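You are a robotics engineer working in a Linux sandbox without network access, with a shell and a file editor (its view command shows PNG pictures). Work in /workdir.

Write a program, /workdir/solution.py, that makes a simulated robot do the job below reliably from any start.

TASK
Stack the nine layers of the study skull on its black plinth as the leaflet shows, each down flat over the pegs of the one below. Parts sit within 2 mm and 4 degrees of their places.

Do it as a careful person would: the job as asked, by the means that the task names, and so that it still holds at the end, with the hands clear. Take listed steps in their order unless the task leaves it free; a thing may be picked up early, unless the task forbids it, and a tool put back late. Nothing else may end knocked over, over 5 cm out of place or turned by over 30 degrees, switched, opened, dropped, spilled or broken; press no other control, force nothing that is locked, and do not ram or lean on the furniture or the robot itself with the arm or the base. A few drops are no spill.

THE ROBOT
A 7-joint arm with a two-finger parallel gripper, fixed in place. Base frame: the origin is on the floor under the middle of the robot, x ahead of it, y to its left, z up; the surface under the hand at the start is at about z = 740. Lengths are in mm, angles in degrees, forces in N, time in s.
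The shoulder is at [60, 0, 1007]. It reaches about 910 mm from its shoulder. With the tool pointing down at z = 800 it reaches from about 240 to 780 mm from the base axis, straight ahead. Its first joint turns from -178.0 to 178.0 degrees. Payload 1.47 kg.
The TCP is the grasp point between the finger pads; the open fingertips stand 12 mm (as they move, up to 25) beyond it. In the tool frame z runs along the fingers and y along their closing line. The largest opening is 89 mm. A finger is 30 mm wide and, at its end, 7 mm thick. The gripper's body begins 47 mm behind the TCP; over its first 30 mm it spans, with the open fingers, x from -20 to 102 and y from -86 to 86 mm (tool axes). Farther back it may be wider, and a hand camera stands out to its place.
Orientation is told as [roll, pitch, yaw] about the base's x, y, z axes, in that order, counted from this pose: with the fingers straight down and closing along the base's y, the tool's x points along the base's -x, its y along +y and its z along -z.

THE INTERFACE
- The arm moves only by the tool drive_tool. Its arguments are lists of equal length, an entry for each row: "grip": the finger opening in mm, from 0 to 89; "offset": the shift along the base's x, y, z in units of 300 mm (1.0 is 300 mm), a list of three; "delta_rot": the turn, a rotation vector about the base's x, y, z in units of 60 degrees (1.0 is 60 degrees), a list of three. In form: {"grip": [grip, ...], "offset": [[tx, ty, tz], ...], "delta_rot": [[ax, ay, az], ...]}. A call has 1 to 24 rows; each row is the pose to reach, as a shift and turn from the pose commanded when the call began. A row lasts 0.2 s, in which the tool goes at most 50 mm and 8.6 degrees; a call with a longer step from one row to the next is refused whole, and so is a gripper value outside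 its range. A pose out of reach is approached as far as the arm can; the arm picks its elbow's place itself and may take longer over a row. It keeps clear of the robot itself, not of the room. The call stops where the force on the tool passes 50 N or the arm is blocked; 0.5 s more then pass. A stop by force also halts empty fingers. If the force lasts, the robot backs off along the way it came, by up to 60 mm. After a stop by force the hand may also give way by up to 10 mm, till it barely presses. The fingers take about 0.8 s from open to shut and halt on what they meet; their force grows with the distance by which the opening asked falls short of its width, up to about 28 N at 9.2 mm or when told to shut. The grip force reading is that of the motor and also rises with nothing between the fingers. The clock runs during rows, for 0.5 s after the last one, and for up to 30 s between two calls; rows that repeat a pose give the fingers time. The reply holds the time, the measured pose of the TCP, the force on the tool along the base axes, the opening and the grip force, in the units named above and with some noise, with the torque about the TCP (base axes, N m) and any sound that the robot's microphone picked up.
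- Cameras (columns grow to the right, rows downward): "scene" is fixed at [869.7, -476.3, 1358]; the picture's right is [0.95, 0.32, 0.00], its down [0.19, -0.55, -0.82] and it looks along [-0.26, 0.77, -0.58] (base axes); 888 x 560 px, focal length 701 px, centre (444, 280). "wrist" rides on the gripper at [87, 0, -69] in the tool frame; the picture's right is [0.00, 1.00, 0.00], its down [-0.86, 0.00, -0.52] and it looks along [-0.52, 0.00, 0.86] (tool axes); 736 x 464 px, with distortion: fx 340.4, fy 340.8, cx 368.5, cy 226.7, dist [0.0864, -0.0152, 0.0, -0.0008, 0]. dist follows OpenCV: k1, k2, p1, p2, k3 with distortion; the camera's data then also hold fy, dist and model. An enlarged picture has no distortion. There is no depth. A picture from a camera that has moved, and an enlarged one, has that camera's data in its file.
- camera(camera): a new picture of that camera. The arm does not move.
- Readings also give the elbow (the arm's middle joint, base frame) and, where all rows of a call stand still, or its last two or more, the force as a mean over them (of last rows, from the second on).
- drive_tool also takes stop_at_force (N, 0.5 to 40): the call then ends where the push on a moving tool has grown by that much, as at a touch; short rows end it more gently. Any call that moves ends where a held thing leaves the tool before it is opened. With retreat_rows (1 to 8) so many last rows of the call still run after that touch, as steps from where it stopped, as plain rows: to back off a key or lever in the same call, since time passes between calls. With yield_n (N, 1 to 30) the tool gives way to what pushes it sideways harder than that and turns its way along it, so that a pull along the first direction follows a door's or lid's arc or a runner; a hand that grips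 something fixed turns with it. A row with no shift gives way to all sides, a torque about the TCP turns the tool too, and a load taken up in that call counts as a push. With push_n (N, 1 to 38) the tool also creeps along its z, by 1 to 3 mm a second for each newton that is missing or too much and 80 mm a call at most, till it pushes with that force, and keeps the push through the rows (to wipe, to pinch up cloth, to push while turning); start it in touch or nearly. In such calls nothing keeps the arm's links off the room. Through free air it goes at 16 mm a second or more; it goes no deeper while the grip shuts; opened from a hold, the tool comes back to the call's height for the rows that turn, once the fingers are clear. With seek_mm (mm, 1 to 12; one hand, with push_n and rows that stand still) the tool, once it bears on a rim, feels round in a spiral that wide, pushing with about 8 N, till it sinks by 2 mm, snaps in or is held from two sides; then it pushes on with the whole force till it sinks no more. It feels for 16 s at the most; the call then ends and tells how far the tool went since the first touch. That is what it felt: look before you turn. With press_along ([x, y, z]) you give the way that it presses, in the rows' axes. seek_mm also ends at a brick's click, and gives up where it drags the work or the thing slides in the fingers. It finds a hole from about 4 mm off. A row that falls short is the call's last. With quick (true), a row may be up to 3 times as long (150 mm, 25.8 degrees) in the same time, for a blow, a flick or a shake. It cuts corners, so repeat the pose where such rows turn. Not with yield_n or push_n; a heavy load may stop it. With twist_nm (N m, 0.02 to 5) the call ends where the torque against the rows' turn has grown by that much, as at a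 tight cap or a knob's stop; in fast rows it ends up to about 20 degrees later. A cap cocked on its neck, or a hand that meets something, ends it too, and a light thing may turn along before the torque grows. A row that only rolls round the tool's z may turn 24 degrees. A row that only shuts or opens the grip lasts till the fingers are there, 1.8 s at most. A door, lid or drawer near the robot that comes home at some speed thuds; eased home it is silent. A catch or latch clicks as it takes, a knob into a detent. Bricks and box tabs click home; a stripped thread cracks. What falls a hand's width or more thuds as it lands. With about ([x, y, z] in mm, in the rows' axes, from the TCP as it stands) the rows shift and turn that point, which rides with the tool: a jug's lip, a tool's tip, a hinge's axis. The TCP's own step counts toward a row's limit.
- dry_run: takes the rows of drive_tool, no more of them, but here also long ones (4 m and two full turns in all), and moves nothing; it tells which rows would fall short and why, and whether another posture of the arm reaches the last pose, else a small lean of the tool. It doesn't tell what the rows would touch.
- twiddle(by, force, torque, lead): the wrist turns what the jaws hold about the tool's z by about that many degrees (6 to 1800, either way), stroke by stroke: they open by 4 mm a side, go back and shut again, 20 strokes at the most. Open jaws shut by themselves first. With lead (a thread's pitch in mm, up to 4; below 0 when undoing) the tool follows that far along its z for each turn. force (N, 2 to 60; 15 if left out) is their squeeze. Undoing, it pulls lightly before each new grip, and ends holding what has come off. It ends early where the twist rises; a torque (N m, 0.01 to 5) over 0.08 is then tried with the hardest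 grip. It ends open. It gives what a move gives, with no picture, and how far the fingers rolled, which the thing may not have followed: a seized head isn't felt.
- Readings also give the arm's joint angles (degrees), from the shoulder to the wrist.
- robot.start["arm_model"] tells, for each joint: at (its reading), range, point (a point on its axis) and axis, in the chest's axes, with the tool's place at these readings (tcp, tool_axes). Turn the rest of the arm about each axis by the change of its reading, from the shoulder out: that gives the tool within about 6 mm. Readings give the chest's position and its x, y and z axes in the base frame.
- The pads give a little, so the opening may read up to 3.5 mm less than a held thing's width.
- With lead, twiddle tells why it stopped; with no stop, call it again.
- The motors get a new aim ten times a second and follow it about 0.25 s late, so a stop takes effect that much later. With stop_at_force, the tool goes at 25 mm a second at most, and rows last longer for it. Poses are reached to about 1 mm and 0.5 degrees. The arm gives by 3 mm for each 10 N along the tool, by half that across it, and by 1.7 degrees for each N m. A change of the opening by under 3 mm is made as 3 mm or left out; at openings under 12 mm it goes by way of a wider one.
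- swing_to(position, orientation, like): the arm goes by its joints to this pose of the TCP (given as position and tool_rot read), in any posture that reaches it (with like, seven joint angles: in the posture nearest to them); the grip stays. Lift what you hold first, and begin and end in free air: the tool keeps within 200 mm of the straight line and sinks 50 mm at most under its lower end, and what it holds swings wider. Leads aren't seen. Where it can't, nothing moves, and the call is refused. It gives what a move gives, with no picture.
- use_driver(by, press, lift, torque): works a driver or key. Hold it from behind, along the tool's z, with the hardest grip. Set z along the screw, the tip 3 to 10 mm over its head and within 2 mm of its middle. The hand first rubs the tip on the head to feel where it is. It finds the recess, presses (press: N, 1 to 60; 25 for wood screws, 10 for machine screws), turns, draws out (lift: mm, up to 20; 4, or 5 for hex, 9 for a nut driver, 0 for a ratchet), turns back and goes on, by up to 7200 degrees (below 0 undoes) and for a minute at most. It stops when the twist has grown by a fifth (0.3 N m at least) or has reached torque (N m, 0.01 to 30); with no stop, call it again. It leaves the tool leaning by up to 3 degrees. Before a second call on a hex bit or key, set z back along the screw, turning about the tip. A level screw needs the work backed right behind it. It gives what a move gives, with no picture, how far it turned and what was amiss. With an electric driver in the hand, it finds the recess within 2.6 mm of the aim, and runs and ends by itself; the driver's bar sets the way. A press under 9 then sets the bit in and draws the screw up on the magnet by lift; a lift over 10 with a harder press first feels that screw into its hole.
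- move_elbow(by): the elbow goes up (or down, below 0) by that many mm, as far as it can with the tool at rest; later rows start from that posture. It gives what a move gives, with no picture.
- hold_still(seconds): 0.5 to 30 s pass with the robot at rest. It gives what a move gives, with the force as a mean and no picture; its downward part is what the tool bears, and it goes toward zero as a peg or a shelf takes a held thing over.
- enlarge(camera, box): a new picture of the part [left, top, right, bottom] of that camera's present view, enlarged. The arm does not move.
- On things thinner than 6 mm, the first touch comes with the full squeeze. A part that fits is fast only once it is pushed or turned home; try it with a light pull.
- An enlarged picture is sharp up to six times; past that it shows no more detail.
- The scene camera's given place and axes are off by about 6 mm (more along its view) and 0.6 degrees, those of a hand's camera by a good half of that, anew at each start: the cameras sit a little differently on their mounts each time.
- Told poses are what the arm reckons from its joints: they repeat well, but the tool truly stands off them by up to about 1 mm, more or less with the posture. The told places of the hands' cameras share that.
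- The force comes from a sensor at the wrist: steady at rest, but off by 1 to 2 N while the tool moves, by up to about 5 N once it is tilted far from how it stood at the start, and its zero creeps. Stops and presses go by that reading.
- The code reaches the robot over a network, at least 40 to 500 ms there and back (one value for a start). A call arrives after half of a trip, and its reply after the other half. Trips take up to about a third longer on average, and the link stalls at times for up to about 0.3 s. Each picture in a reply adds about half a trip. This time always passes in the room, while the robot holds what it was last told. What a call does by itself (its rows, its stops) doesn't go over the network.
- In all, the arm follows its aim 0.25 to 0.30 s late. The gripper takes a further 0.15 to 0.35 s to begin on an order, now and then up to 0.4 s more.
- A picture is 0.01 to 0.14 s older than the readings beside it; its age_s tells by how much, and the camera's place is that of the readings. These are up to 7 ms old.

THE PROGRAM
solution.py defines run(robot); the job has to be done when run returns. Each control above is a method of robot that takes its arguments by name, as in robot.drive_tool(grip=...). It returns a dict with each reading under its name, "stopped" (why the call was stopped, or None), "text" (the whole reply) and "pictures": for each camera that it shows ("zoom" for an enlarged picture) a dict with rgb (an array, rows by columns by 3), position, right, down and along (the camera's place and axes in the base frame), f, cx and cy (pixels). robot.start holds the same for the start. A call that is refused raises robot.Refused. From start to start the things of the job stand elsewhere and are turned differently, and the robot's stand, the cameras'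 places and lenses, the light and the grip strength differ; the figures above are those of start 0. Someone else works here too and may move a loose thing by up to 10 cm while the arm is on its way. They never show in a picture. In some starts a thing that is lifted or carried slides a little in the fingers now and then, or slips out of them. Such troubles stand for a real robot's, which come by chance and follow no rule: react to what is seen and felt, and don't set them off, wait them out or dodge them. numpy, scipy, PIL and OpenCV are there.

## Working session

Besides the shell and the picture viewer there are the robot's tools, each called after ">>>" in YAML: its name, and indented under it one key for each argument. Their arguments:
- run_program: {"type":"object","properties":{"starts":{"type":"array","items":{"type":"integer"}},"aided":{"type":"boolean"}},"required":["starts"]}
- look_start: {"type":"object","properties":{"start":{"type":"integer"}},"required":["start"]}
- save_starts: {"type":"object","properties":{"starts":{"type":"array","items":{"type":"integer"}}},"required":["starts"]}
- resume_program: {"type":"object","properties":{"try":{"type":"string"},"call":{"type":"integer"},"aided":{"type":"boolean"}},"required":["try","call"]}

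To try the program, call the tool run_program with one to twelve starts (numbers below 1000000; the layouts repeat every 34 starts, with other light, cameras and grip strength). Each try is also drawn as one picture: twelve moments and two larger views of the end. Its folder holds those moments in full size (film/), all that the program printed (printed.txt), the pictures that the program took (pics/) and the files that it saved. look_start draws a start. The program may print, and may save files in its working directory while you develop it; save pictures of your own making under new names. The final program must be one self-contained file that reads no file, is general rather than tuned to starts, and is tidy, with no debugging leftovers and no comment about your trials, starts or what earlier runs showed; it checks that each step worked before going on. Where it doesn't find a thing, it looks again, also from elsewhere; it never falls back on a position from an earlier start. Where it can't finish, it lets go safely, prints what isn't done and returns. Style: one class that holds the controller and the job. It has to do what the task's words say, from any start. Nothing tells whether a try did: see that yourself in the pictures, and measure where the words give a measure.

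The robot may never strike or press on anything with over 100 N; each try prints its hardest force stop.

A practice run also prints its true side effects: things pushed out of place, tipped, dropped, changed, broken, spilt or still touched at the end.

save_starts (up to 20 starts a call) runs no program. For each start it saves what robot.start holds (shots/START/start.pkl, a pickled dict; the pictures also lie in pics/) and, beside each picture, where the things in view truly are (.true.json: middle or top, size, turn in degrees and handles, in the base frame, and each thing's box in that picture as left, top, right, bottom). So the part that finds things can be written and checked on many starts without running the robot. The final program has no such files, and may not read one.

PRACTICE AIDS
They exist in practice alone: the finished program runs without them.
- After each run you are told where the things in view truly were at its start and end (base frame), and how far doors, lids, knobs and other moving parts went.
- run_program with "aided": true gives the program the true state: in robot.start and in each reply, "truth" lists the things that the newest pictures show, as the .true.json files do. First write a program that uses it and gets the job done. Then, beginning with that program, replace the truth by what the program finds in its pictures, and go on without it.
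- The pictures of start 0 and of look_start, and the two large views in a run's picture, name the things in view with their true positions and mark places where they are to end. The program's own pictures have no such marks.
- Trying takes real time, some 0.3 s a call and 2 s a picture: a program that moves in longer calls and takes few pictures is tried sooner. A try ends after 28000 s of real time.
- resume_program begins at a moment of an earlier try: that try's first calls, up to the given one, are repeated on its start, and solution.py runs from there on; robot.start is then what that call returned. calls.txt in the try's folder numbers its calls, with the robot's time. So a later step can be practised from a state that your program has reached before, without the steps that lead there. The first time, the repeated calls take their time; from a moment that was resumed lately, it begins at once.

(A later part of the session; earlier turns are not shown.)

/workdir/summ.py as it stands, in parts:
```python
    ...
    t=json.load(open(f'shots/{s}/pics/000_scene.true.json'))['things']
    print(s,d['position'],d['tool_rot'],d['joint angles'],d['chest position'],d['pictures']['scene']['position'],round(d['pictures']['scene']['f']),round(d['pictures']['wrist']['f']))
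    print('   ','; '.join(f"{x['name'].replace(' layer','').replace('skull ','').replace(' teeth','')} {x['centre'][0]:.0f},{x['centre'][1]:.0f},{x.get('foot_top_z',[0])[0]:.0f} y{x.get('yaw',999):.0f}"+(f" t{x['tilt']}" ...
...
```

View /workdir/m0.png

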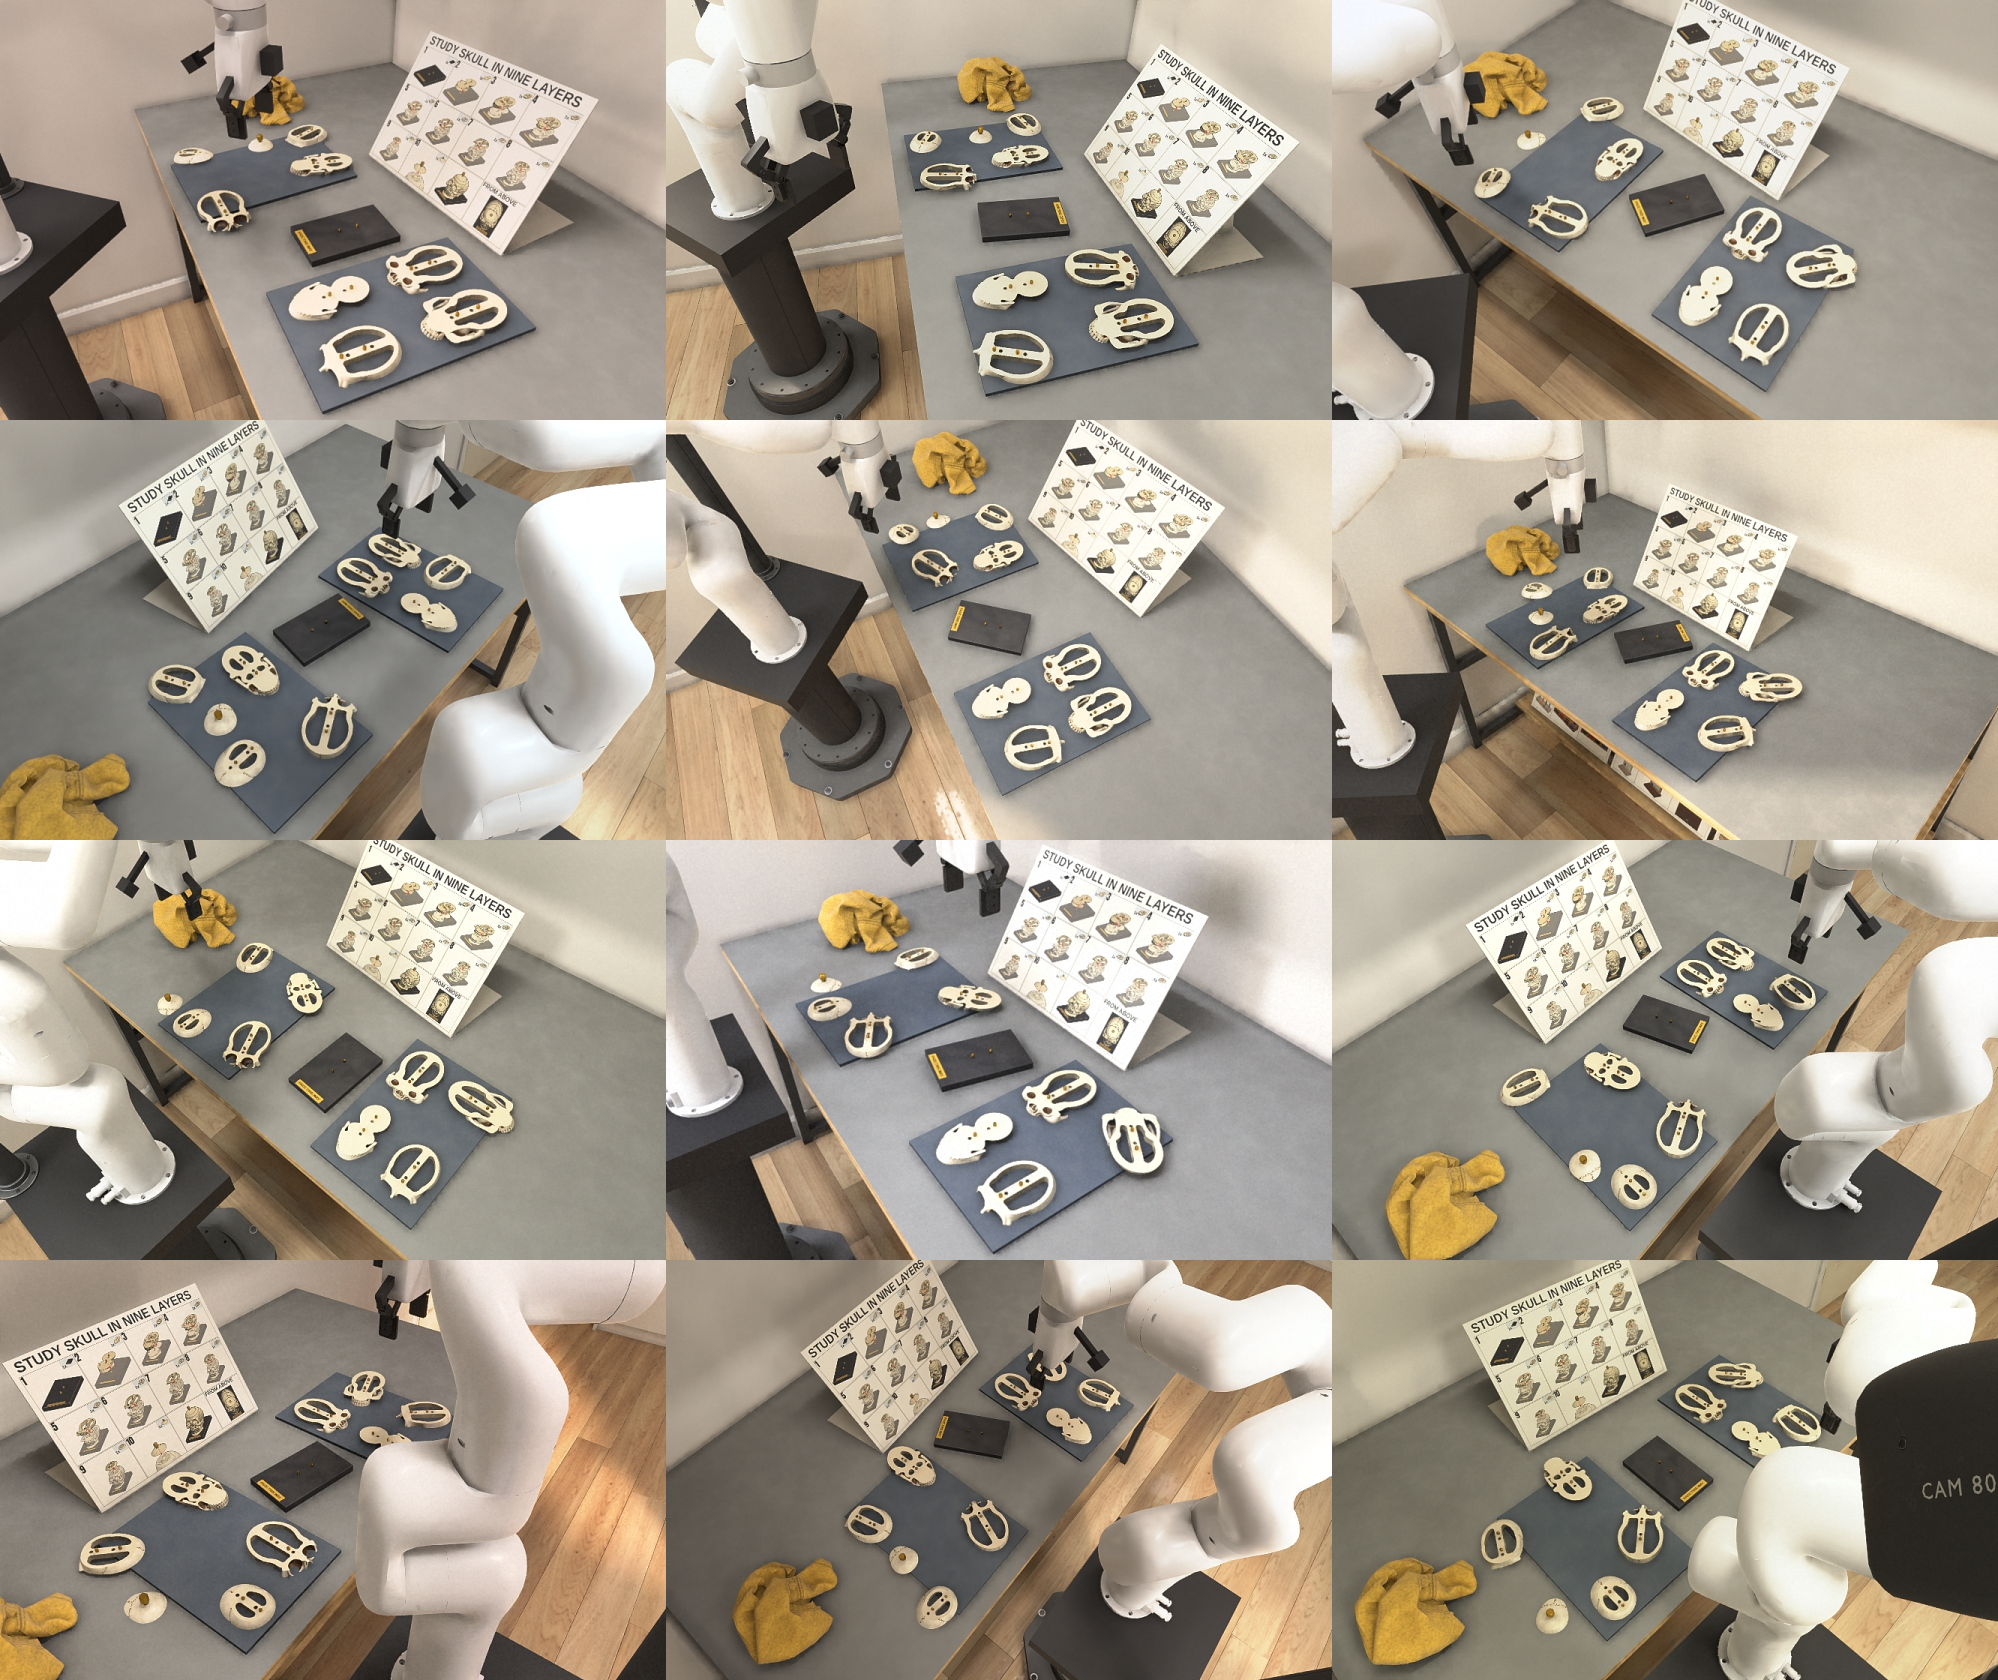

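View /workdir/m1.png

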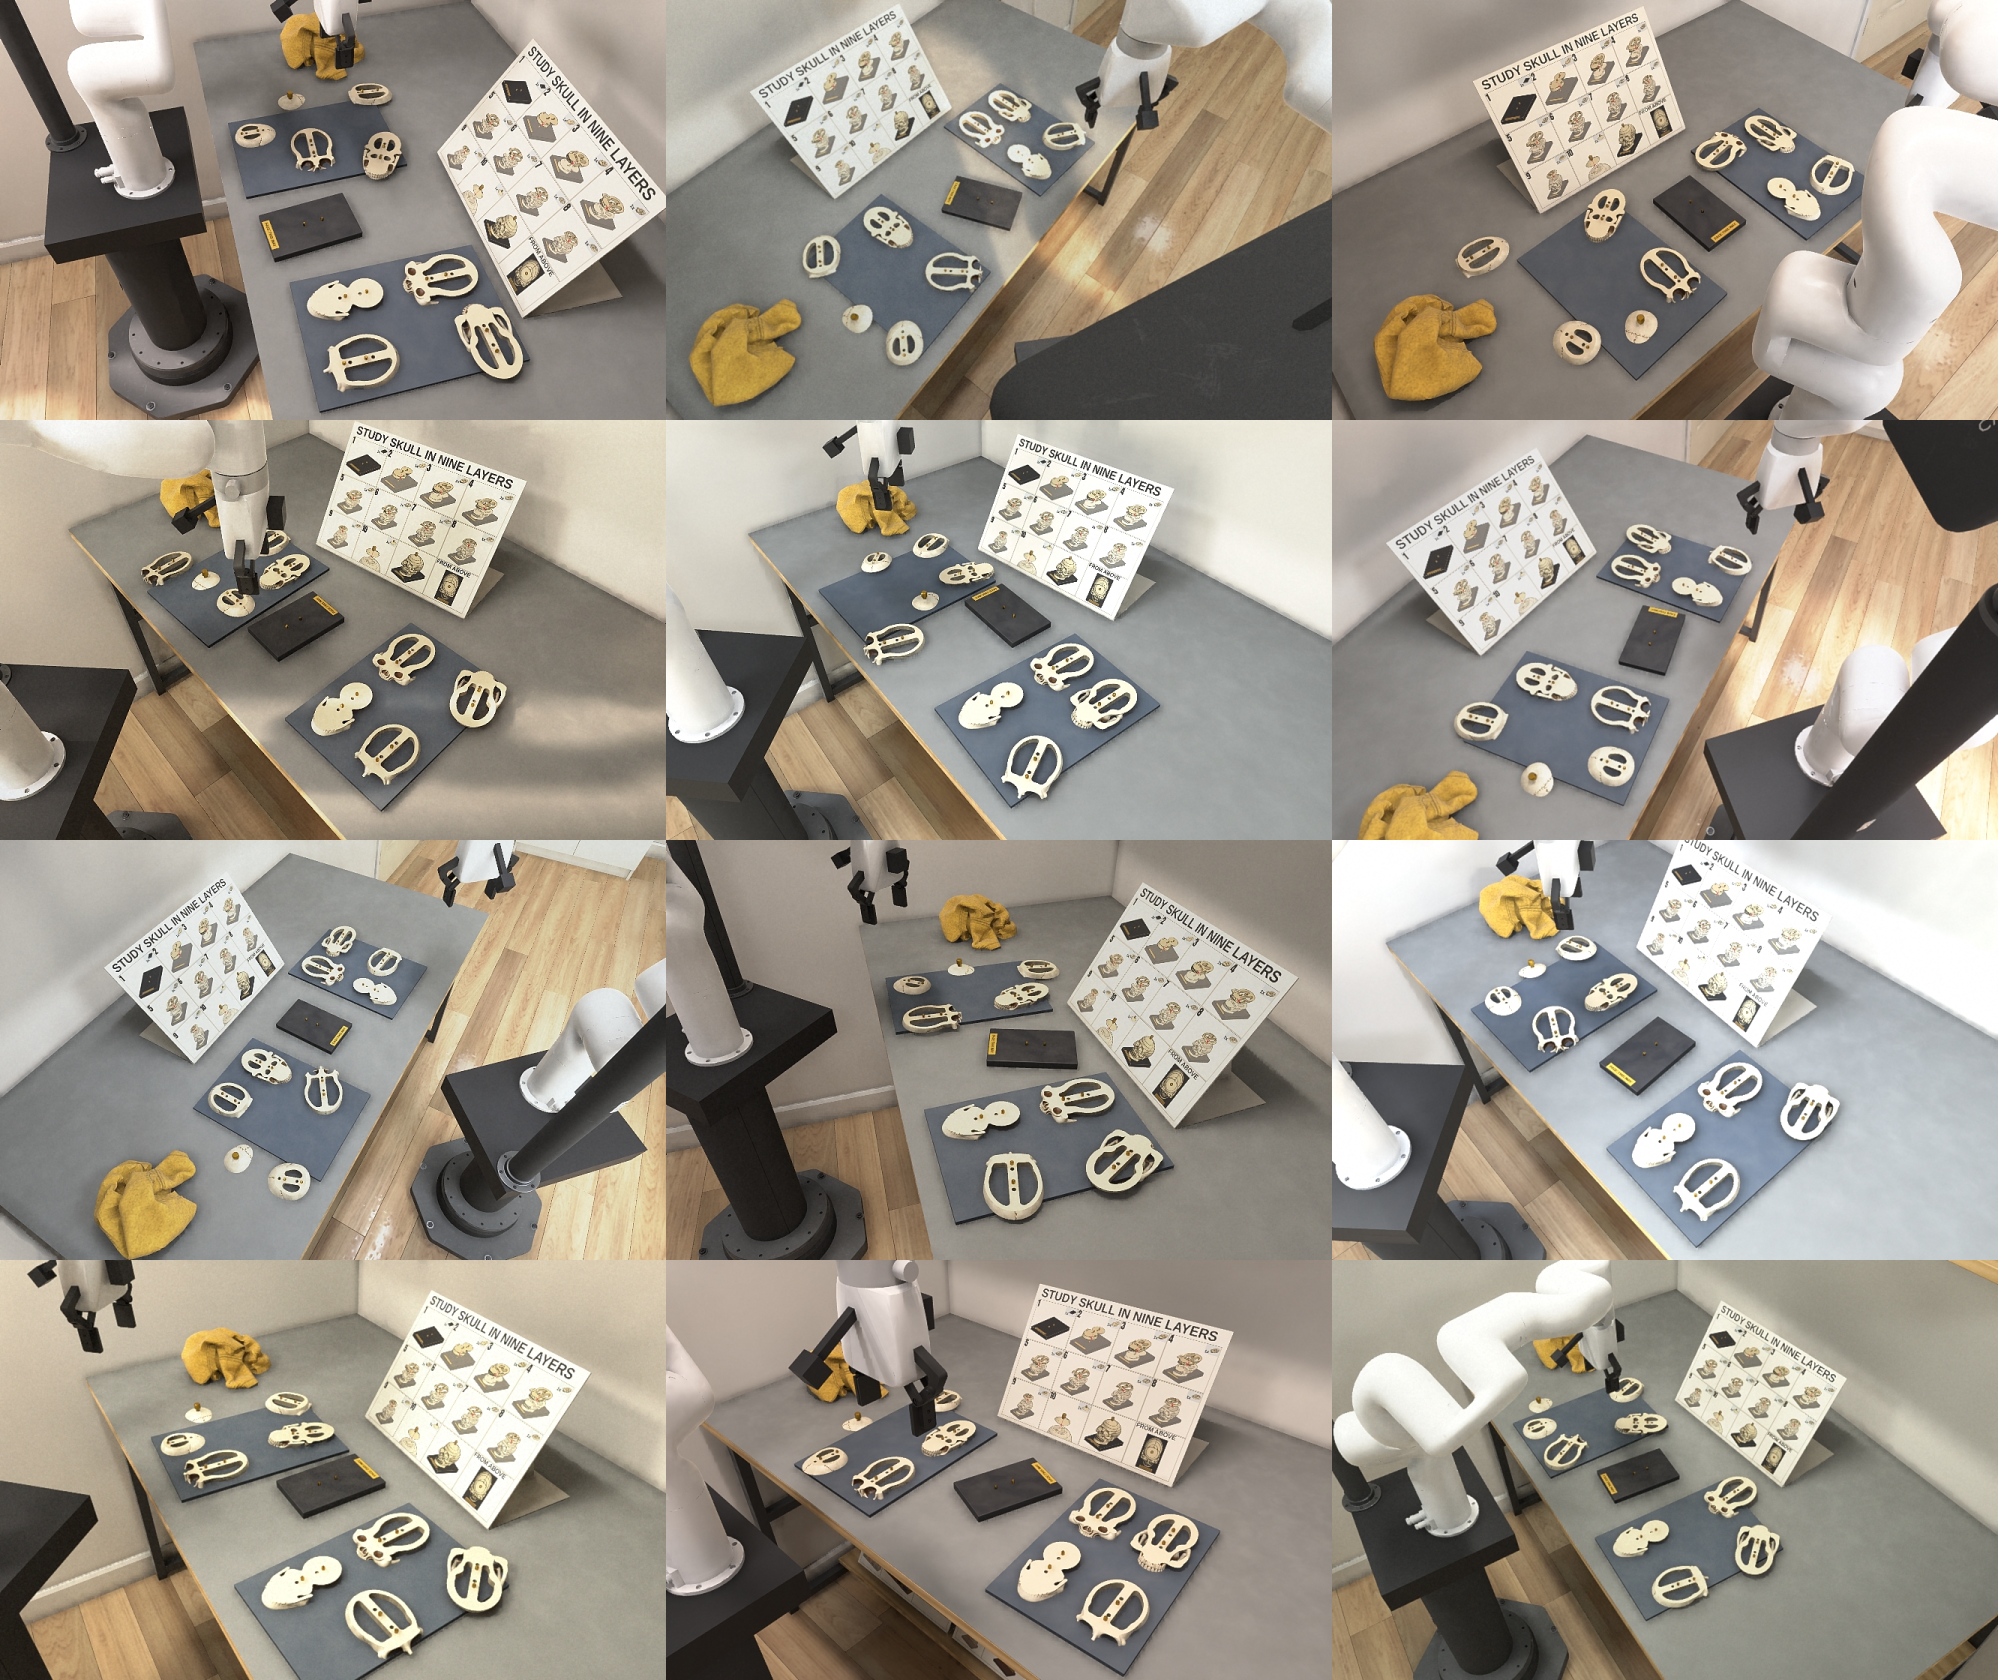

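```bash
cd /workdir; cat > solution.py <<'E'
import numpy as np, cv2, pickle
from scipy.spatial.transform import Rotation as Rot
R0=np.diag([-1.,1,-1])
def RR(r): return Rot.from_euler('xyz',r['tool_rot'],degrees=True).as_matrix()@R0
def rz(a): return Rot.from_euler('z',a,degrees=True).as_matrix()
def ry(a): return Rot.from_euler('y',a,degrees=True).as_matrix()
class J:
    def __init__(s,robot):
        s.robot=robot; s.r=robot.start; s.g=89; s.log=[]
    def move(s,p,R,**kw):
        while True:
            p0=np.array(s.r['position']);Ra=RR(s.r)
            d=np.array(p)-p0; w=Rot.from_matrix(R@Ra.T).as_rotvec(degrees=True)
            n=int(max(np.linalg.norm(d)/40,np.linalg.norm(w)/8))+1
            m=min(n,24)
            f=np.arange(1,m+1)/n
            s.r=s.robot.drive_tool(grip=[s.g]*m,offset=(f[:,None]*d/300).tolist(),delta_rot=(f[:,None]*w/60).tolist(),**kw)
            print(s.r['text'].replace('\n',' | '), list(s.r.get('pictures',{})))
            if m==n or s.r['stopped']: break
def run(robot):
    j=J(robot)
    print(robot.start['truth'])
    for b in [[490,40,650,200],[630,70,800,220],[490,140,660,280],[580,190,750,340]]:
        r=robot.enlarge(camera='scene',box=b)
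        print({k:(v if k!='rgb' else v.shape) for k,v in r['pictures']['zoom'].items()})
    print(r.keys())
    T={t['name']:t for t in robot.start['truth']}
    for n in ['skull plinth','chin layer','brow layer','upper teeth layer','cheek layer','lower teeth layer','forehead layer','crown layer','dome layer','eye layer']:
        c=np.array(T[n]['centre'])
        az=np.degrees(np.arctan2(c[1],c[0]-60))
        R=rz(az)@R0
        cam=R@np.array([87,0,-69]); al=R@np.array([-.5167,0,.8561])
        p=c-al*250-cam
        j.move(p,R)
        r=robot.camera(camera='wrist')
        r=robot.enlarge(camera='wrist',box=[218,107,518,347])
        print(n,{k:(v if k!='rgb' else v.shape) for k,v in r['pictures']['zoom'].items()}, r.get('clock'))
        print(r['truth'])
E
```

```text
(no output)
```

>>> run_program:
  starts: [0]
  aided: true

```text
start 0: the program ran to its end; ended at 23 s after 34 calls; force stops 0; side effects: none; picture: runs/004_start0/film.png
truly, at the start (base frame, mm): skull plinth middle [637.0, 255.0, 751.0], turned -47.0 degrees; chin layer middle [667.0, 85.0, 757.0], turned -47.0 degrees; lower teeth layer middle [512.0, 467.0, 757.0], turned -58.0 degrees; upper teeth layer middle [873.0, 115.0, 757.0], turned -47.0 degrees; cheek layer middle [796.0, 204.0, 757.0], turned -47.0 degrees; eye layer middle [387.0, 245.0, 757.0], turned 46.0 degrees; brow layer middle [744.0, -4.0, 757.0], turned -47.0 degrees; forehead layer middle [430.0, 593.0, 757.0], turned -23.0 degrees; dome layer middle [215.0, 418.0, 754.0], turned -77.0 degrees; crown layer middle [340.0, 515.0, 762.0], turned 30.0 degrees; skull board middle [392.0, 415.0, 744.0], turned -43.0 degrees; layer board middle [771.0, 101.0, 744.0], turned -47.0 degrees
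truly, at the end (base frame, mm): skull plinth middle [637.0, 255.0, 751.0], turned -47.0 degrees; chin layer middle [667.0, 85.0, 757.0], turned -47.0 degrees; lower teeth layer middle [512.0, 467.0, 757.0], turned -58.0 degrees; upper teeth layer middle [873.0, 115.0, 757.0], turned -47.0 degrees; cheek layer middle [796.0, 204.0, 757.0], turned -47.0 degrees; eye layer middle [387.0, 245.0, 757.0], turned 46.0 degrees; brow layer middle [744.0, -4.0, 757.0], turned -47.0 degrees; forehead layer middle [430.0, 593.0, 757.0], turned -23.0 degrees; dome layer middle [215.0, 418.0, 754.0], turned -77.0 degrees; crown layer middle [340.0, 515.0, 762.0], turned 30.0 degrees; skull board middle [392.0, 415.0, 744.0], turned -43.0 degrees
8.0, 743.0], [149.0, 742.0, 800.0]], 'top_z': 843.0, 'own_corners': [[186.0, 743.0, 741.0], [255.0, 740.0, 741.0], [311.0, 637.0, 742.0], [235.0, 673.0, 741.0]], 'lies_open': 0.17, 'neck': [242.0, 692.0, 817.0]}]
clock: 22.1 | position: [354.1, 219.1, 901.9] | tool_rot: [0.1, 0.1, 37.1] | force: [0.0, 0.2, 0.0] | wrist_torque: [-0.04, -0.02, -0.01] | gripper_width: 88.8 | finger_force: 0.1 | joint angles: [-75.0, 34.7, 116.1, 141.6, -35.7, 60.8, -151.9] | elbow: [144.0, -129.9, 1261.1] | joints allow a turn about the tool's z of: [350.0, -40.0] | chest position: [0.1, 0.1, 1007.0] | chest axes: [[1.0, 0.0, 0.0], [0.0, 1.0, 0.0], [0.0, 0.0, 1.0]] []
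eye layer {'position': array([285.8, 167.5, 971.3]), 'right': array([-6.046e-01,  7.965e-01, -7.000e-04]), 'down': array([0.6824, 0.5185, 0.5152]), 'along': array([ 0.4107,  0.3111, -0.8571]), 'f': 661.0, 'cx': 368.5, 'cy': 229.7, 'age_s': 0.041, 'rgb': (461, 736, 3)} None
[{'name': 'skull plinth', 'centre': [637.0, 255.0, 751.0], 'size': [110.0, 176.0, 23.0], 'yaw': -47.0, 'tilt': 0, 'foot_top_z': [740.0, 763.0]}, {'name': 'chin layer', 'centre': [667.0, 85.0, 757.0], 'size': [74.0, 134.0, 18.0], 'yaw': -47.0, 'tilt': 0, 'foot_top_z': [748.0, 766.0]}, {'name': 'lower teeth layer', 'centre': [512.0, 467.0, 757.0], 'size': [81.0, 140.0, 18.0], 'yaw': -58.0, 'tilt': 0, 'foot_top_z': [748.0, 766.0]}, {'name': 'upper teeth layer', 'centre': [873.0, 115.0, 757.0], 'size': [91.0, 142.0, 18.0], 'yaw': -47.0, 'tilt': 0, 'foot_top_z': [748.0, 766.0]}, {'name': 'cheek layer', 'centre': [796.0, 204.0, 757.0], 'size': [91.0, 135.0, 18.0], 'yaw': -47.0, 'tilt': 0, 'foot_top_z': [748.0, 766.0]}, {'name': 'eye layer', 'centre': [387.0, 245.0, 757.0], 'size': [89.0, 129.0, 18.0], 'yaw': 46.0, 'tilt': 0, 'foot_top_z': [748.0, 766.0]}, {'name': 'brow layer', 'centre': [744.0, -4.0, 757.0], 'size': [89.0, 125.0, 18.0], 'yaw': -47.0, 'tilt': 0, 'foot_top_z': [748.0, 766.0]}, {'name': 'forehead layer', 'centre': [430.0, 593.0, 757.0], 'size': [85.0, 106.0, 18.0], 'yaw': -23.0, 'tilt': 0, 'foot_top_z': [748.0, 766.0]}, {'name': 'dome layer', 'centre': [215.0, 418.0, 754.0], 'size': [75.0, 90.0, 16.0], 'yaw': -77.0, 'tilt': 9, 'foot_top_z': [738.0, 771.0]}, {'name': 'crown layer', 'centre': [340.0, 515.0, 762.0], 'size': [52.0, 58.0, 29.0], 'yaw': 30.0, 'tilt': 0, 'foot_top_z': [748.0, 777.0]}, {'name': 'skull board', 'centre': [392.0, 415.0, 744.0], 'size': [238.0, 350.0, 8.0], 'yaw': -43.0,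 'tilt': 0, 'foot_top_z': [740.0, 748.0]}]
```

```bash
cd /workdir/runs/004_start0; ls . pics film; cut -c1-420 printed.txt | grep -v "^\[" | head -60; cat calls.txt | head -20
```

```text
.:
calls.txt
film
film.png
pics
printed.txt
solution.py

film:
00_0s.png
01_0s.png
02_6s.png
03_6s.png
04_6s.png
05_13s.png
06_13s.png
07_20s.png
08_20s.png
09_20s.png
10_23s.png
11_23s.png

pics:
000_scene.json
000_scene.png
000_wrist.json
000_wrist.png
001_zoom.json
001_zoom.png
002_zoom.json
002_zoom.png
003_zoom.json
003_zoom.png
004_zoom.json
004_zoom.png
006_wrist.json
006_wrist.png
007_zoom.json
007_zoom.png
009_wrist.json
009_wrist.png
010_zoom.json
010_zoom.png
013_wrist.json
013_wrist.png
014_zoom.json
014_zoom.png
016_wrist.json
016_wrist.png
017_zoom.json
017_zoom.png
019_wrist.json
019_wrist.png
020_zoom.json
020_zoom.png
023_wrist.json
023_wrist.png
024_zoom.json
024_zoom.png
026_wrist.json
026_wrist.png
027_zoom.json
027_zoom.png
029_wrist.json
029_wrist.png
030_zoom.json
030_zoom.png
033_wrist.json
033_wrist.png
034_zoom.json
034_zoom.png
036_wrist.json
036_wrist.png
037_zoom.json
037_zoom.png
{'position': array([ 869.7, -476.3, 1358. ]), 'right': array([0.9464, 0.3231, 0.    ]), 'down': array([ 0.1869, -0.5474, -0.8157]), 'along': array([-0.2636,  0.772 , -0.5784]), 'f': 2453.9, 'cx': 3.0, 'cy': 840.0, 'age_s': 0.069, 'rgb': (560, 888, 3)}
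{'position': array([ 869.7, -476.3, 1358. ]), 'right': array([0.9464, 0.3231, 0.    ]), 'down': array([ 0.1869, -0.5474, -0.8157]), 'along': array([-0.2636,  0.772 , -0.5784]), 'f': 2617.5, 'cx': -567.7, 'cy': 784.0, 'age_s': 0.088, 'rgb': (560, 888, 3)}
{'position': array([ 869.7, -476.3, 1358. ]), 'right': array([0.9464, 0.3231, 0.    ]), 'down': array([ 0.1869, -0.5474, -0.8157]), 'along': array([-0.2636,  0.772 , -0.5784]), 'f': 2804.5, 'cx': -80.0, 'cy': 560.0, 'age_s': 0.107, 'rgb': (560, 888, 3)}
{'position': array([ 869.7, -476.3, 1358. ]), 'right': array([0.9464, 0.3231, 0.    ]), 'down': array([ 0.1869, -0.5474, -0.8157]), 'along': array([-0.2636,  0.772 , -0.5784]), 'f': 2617.5, 'cx': -381.1, 'cy': 336.0, 'age_s': 0.059, 'rgb': (560, 888, 3)}
dict_keys(['stopped', 'text', '3.73 times; it has an f, cx and cy of its own', 'truth', 'pictures'])
clock: 2.5 | position: [598.6, 238.0, 895.3] | tool_rot: [-0.1, 0.1, 23.9] | force: [0.0, 0.0, 0.1] | wrist_torque: [-0.01, -0.01, 0.0] | gripper_width: 88.8 | finger_force: 0.3 | joint angles: [12.3, 27.2, 14.0, 93.3, -7.4, 60.6, -175.4] | elbow: [232.2, 51.0, 1243.9] | joints allow a turn about the tool's z of: [360.0, 0.0] | chest position: [0.1, 0.1, 1007.0] | chest axes: [[1.0, 0.0, 0.0], [0.0, 1.0, 0.0], [0.0, 
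skull plinth {'position': array([520.4, 203. , 965.2]), 'right': array([-0.4056,  0.914 , -0.0014]), 'down': array([0.7827, 0.3482, 0.5159]), 'along': array([ 0.4721,  0.2081, -0.8566]), 'f': 661.0, 'cx': 368.5, 'cy': 229.7, 'age_s': 0.039, 'rgb': (461, 736, 3)} None
clock: 4.6 | position: [624.3, 80.0, 902.5] | tool_rot: [0.2, -0.1, 8.0] | force: [-0.1, 0.3, -0.1] | wrist_torque: [-0.03, -0.01, -0.01] | gripper_width: 88.8 | finger_force: 0.1 | joint angles: [-4.2, 22.9, 14.2, 98.5, -6.1, 59.2, -175.9] | elbow: [221.2, 0.9, 1256.9] | joints allow a turn about the tool's z of: [360.0, 0.0] | chest position: [0.1, 0.1, 1007.0] | chest axes: [[1.0, 0.0, 0.0], [0.0, 1.0, 0.0], [0.0,
chin layer {'position': array([539.2,  66.9, 971.7]), 'right': array([-0.1398,  0.9901,  0.0012]), 'down': array([0.8463, 0.1188, 0.5191]), 'along': array([ 0.5139,  0.0736, -0.8547]), 'f': 661.0, 'cx': 368.5, 'cy': 229.7, 'age_s': 0.02, 'rgb': (461, 736, 3)} None
clock: 6.3 | position: [702.4, -4.0, 901.7] | tool_rot: [0.1, 0.0, -0.3] | force: [0.4, 0.6, 0.1] | wrist_torque: [-0.07, 0.05, 0.0] | gripper_width: 88.8 | finger_force: 0.1 | joint angles: [-9.3, 38.2, 12.9, 74.6, -8.5, 68.1, -175.5] | elbow: [281.1, -24.0, 1205.0] | joints allow a turn about the tool's z of: [360.0, 0.0] | chest position: [0.1, 0.2, 1007.0] | chest axes: [[1.0, 0.0, 0.0], [0.0, 1.0, -0.0001], [0.0
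brow layer {'position': array([616.4,  -4.5, 970.8]), 'right': array([ 4.6e-03,  1.0e+00, -9.0e-04]), 'down': array([ 0.8557, -0.0034,  0.5173]), 'along': array([ 0.5173, -0.0032, -0.8557]), 'f': 661.0, 'cx': 368.5, 'cy': 229.7, 'age_s': 0.035, 'rgb': (461, 736, 3)} None
clock: 8.0 | position: [766.9, 53.3, 902.8] | tool_rot: [-0.2, -0.1, 3.7] | force: [-0.3, 0.4, 0.0] | wrist_torque: [-0.02, -0.05, 0.01] | gripper_width: 88.8 | finger_force: 0.0 | joint angles: [-0.1, 65.8, 18.9, 26.5, -17.3, 88.8, -175.5] | elbow: [348.1, 16.9, 1081.9] | out of reach, approached as far as the arm can: row 3 (row 3: joint 7 at its end (1 is at the shoulder); short by 17.0 mm and 1.0 degrees) | joint
upper teeth layer {'position': array([681.4,  46.5, 971.2]), 'right': array([-0.0652,  0.9978, -0.004 ]), 'down': array([0.8536, 0.0578, 0.5177]), 'along': array([ 0.5168,  0.0303, -0.8556]), 'f': 661.0, 'cx': 368.5, 'cy': 229.7, 'age_s': 0.041, 'rgb': (461, 736, 3)} None
clock: 9.8 | position: [759.2, 124.8, 901.1] | tool_rot: [-0.1, -0.2, 9.8] | force: [-0.1, -0.1, -0.2] | wrist_torque: [0.01, -0.03, -0.01] | gripper_width: 88.8 | finger_force: 0.1 | joint angles: [6.0, 68.0, 20.9, 22.8, -19.4, 90.3, -175.8] | elbow: [346.3, 48.8, 1071.0] | out of reach, approached as far as the arm can: row 3 (row 3: joint 7 at its end (1 is at the shoulder); short by 33.0 mm and 3.0 degrees) | joi
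cheek layer {'position': array([674.5, 109.8, 970. ]), 'right': array([-1.713e-01,  9.852e-01, -8.000e-04]), 'down': array([0.8414, 0.1468, 0.52  ]), 'along': array([ 0.5124,  0.0883, -0.8541]), 'f': 661.0, 'cx': 368.5, 'cy': 229.7, 'age_s': 0.029, 'rgb': (461, 736, 3)} None
clock: 13.2 | position: [483.4, 435.4, 902.0] | tool_rot: [-0.3, -0.1, 45.9] | force: [0.5, -0.3, 0.0] | wrist_torque: [0.02, 0.06, -0.01] | gripper_width: 88.8 | finger_force: 0.0 | joint angles: [11.5, 38.6, 46.8, 86.1, -29.7, 68.2, -162.6] | elbow: [259.0, 79.9, 1213.9] | joints allow a turn about the tool's z of: [360.0, -20.0] | chest position: [0.1, 0.1, 1007.0] | chest axes: [[1.0, 0.0, 0.0], [0.0, 1.0, 0.0001
lower teeth layer {'position': array([423.2, 374.5, 971.3]), 'right': array([-0.7197,  0.6943, -0.0036]), 'down': array([0.5925, 0.6168, 0.5183]), 'along': array([ 0.362 ,  0.3708, -0.8553]), 'f': 661.0, 'cx': 368.5, 'cy': 229.7, 'age_s': 0.039, 'rgb': (461, 736, 3)} None
clock: 15.3 | position: [406.2, 558.0, 901.5] | tool_rot: [0.3, 0.2, 58.1] | force: [-0.5, 0.6, -0.1] | wrist_torque: [-0.08, -0.07, -0.02] | gripper_width: 88.8 | finger_force: 0.0 | joint angles: [31.4, 49.9, 46.0, 67.1, -34.1, 76.3, -163.8] | elbow: [251.9, 161.1, 1168.0] | joints allow a turn about the tool's z of: [360.0, -10.0] | chest position: [0.1, 0.1, 1007.0] | chest axes: [[1.0, 0.0001, 0.0], [-0.0001, 1.
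forehead layer {'position': array([361.8, 484.6, 971.3]), 'right': array([-0.849 ,  0.5284,  0.0072]), 'down': array([0.4556, 0.7251, 0.5164]), 'along': array([ 0.2676,  0.4417, -0.8563]), 'f': 661.0, 'cx': 368.5, 'cy': 229.7, 'age_s': 0.043, 'rgb': (461, 736, 3)} None
clock: 17.2 | position: [320.2, 477.6, 907.5] | tool_rot: [0.3, -0.2, 61.6] | force: [0.1, 0.0, -0.1] | wrist_torque: [-0.01, 0.02, -0.01] | gripper_width: 88.8 | finger_force: 0.0 | joint angles: [12.4, 28.3, 57.2, 104.1, -26.5, 62.1, -162.4] | elbow: [211.0, 78.0, 1251.1] | joints allow a turn about the tool's z of: [350.0, -30.0] | chest position: [0.1, 0.1, 1007.0] | chest axes: [[1.0, 0.0, 0.0], [0.0, 1.0, 0.0],
crown layer {'position': array([280.4, 402.1, 976.6]), 'right': array([-0.8798,  0.4752,  0.0064]), 'down': array([0.4094, 0.751 , 0.5181]), 'along': array([ 0.2414,  0.4585, -0.8553]), 'f': 661.0, 'cx': 368.5, 'cy': 229.7, 'age_s': 0.041, 'rgb': (461, 736, 3)} None
clock: 19.9 | position: [200.8, 379.2, 899.3] | tool_rot: [-0.2, -0.2, 69.4] | force: [0.1, 0.2, -0.2] | wrist_torque: [-0.04, 0.02, -0.01] | gripper_width: 88.8 | finger_force: 0.0 | joint angles: [-41.2, 19.0, 113.5, 136.2, -22.2, 53.5, -162.4] | elbow: [148.9, -14.2, 1290.9] | joints allow a turn about the tool's z of: [350.0, -40.0] | chest position: [0.1, 0.1, 1007.0] | chest axes: [[1.0, 0.0, 0.0], [0.0, 1.0, 0
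dome layer {'position': array([170.7, 298.8, 968.7]), 'right': array([-0.9363,  0.3511, -0.0041]), 'down': array([0.2978, 0.8004, 0.5201]), 'along': array([ 0.1859,  0.4858, -0.8541]), 'f': 661.0, 'cx': 368.5, 'cy': 229.7, 'age_s': 0.039, 'rgb': (461, 736, 3)} None
clock: 22.1 | position: [354.1, 219.1, 901.9] | tool_rot: [0.1, 0.1, 37.1] | force: [0.0, 0.2, 0.0] | wrist_torque: [-0.04, -0.02, -0.01] | gripper_width: 88.8 | finger_force: 0.1 | joint angles: [-75.0, 34.7, 116.1, 141.6, -35.7, 60.8, -151.9] | elbow: [144.0, -129.9, 1261.1] | joints allow a turn about the tool's z of: [350.0, -40.0] | chest position: [0.1, 0.1, 1007.0] | chest axes: [[1.0, 0.0, 0.0], [0.0, 1.0, 0.
eye layer {'position': array([285.8, 167.5, 971.3]), 'right': array([-6.046e-01,  7.965e-01, -7.000e-04]), 'down': array([0.6824, 0.5185, 0.5152]), 'along': array([ 0.4107,  0.3111, -0.8571]), 'f': 661.0, 'cx': 368.5, 'cy': 229.7, 'age_s': 0.041, 'rgb': (461, 736, 3)} None
1 0.1 s enlarge
2 0.3 s enlarge
3 0.6 s enlarge
4 0.8 s enlarge
5 2.5 s drive_tool
6 2.6 s camera
7 2.8 s enlarge
8 4.6 s drive_tool
9 4.7 s camera
10 4.9 s enlarge
11 6.3 s drive_tool
12 6.4 s camera
13 6.6 s enlarge
14 8.0 s drive_tool
15 8.1 s camera
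16 8.3 s enlarge
17 9.8 s drive_tool
18 9.9 s camera
19 10.1 s enlarge
20 13.2 s drive_tool
```

```bash
cd /workdir; cat > mont.py <<'E'
import sys,cv2,numpy as np
def mont(files,out,cols=2,w=None):
    ims=[cv2.imread(f) if isinstance(f,str) else f for f in files]
    if w: ims=[cv2.resize(i,(w,int(i.shape[0]*w/i.shape[1])),interpolation=cv2.INTER_AREA) for i in ims]
    H=max(i.shape[0] for i in ims);W=max(i.shape[1] for i in ims)
    rows=(len(ims)+cols-1)//cols
    M=np.zeros((rows*H,cols*W,3),np.uint8)
    for k,i in enumerate(ims):
        if i.ndim==2: i=np.dstack([i]*3)
        M[k//cols*H:k//cols*H+i.shape[0],k%cols*W:k%cols*W+i.shape[1]]=i
    cv2.imwrite(out,M)
if __name__=='__main__':
    mont(sys.argv[4:],sys.argv[1],int(sys.argv[2]),int(sys.argv[3]) or None)
E
P=runs/004_start0/pics; python3 mont.py a.png 2 0 $P/00[1-4]_zoom.png;  python3 mont.py b.png 2 0 $P/007_zoom.png $P/01?_zoom.png $P/020_zoom.png $P/024_zoom.png; python3 mont.py c.png 2 0 $P/027_zoom.png $P/03?_zoom.png
```

```text
(no output)
```

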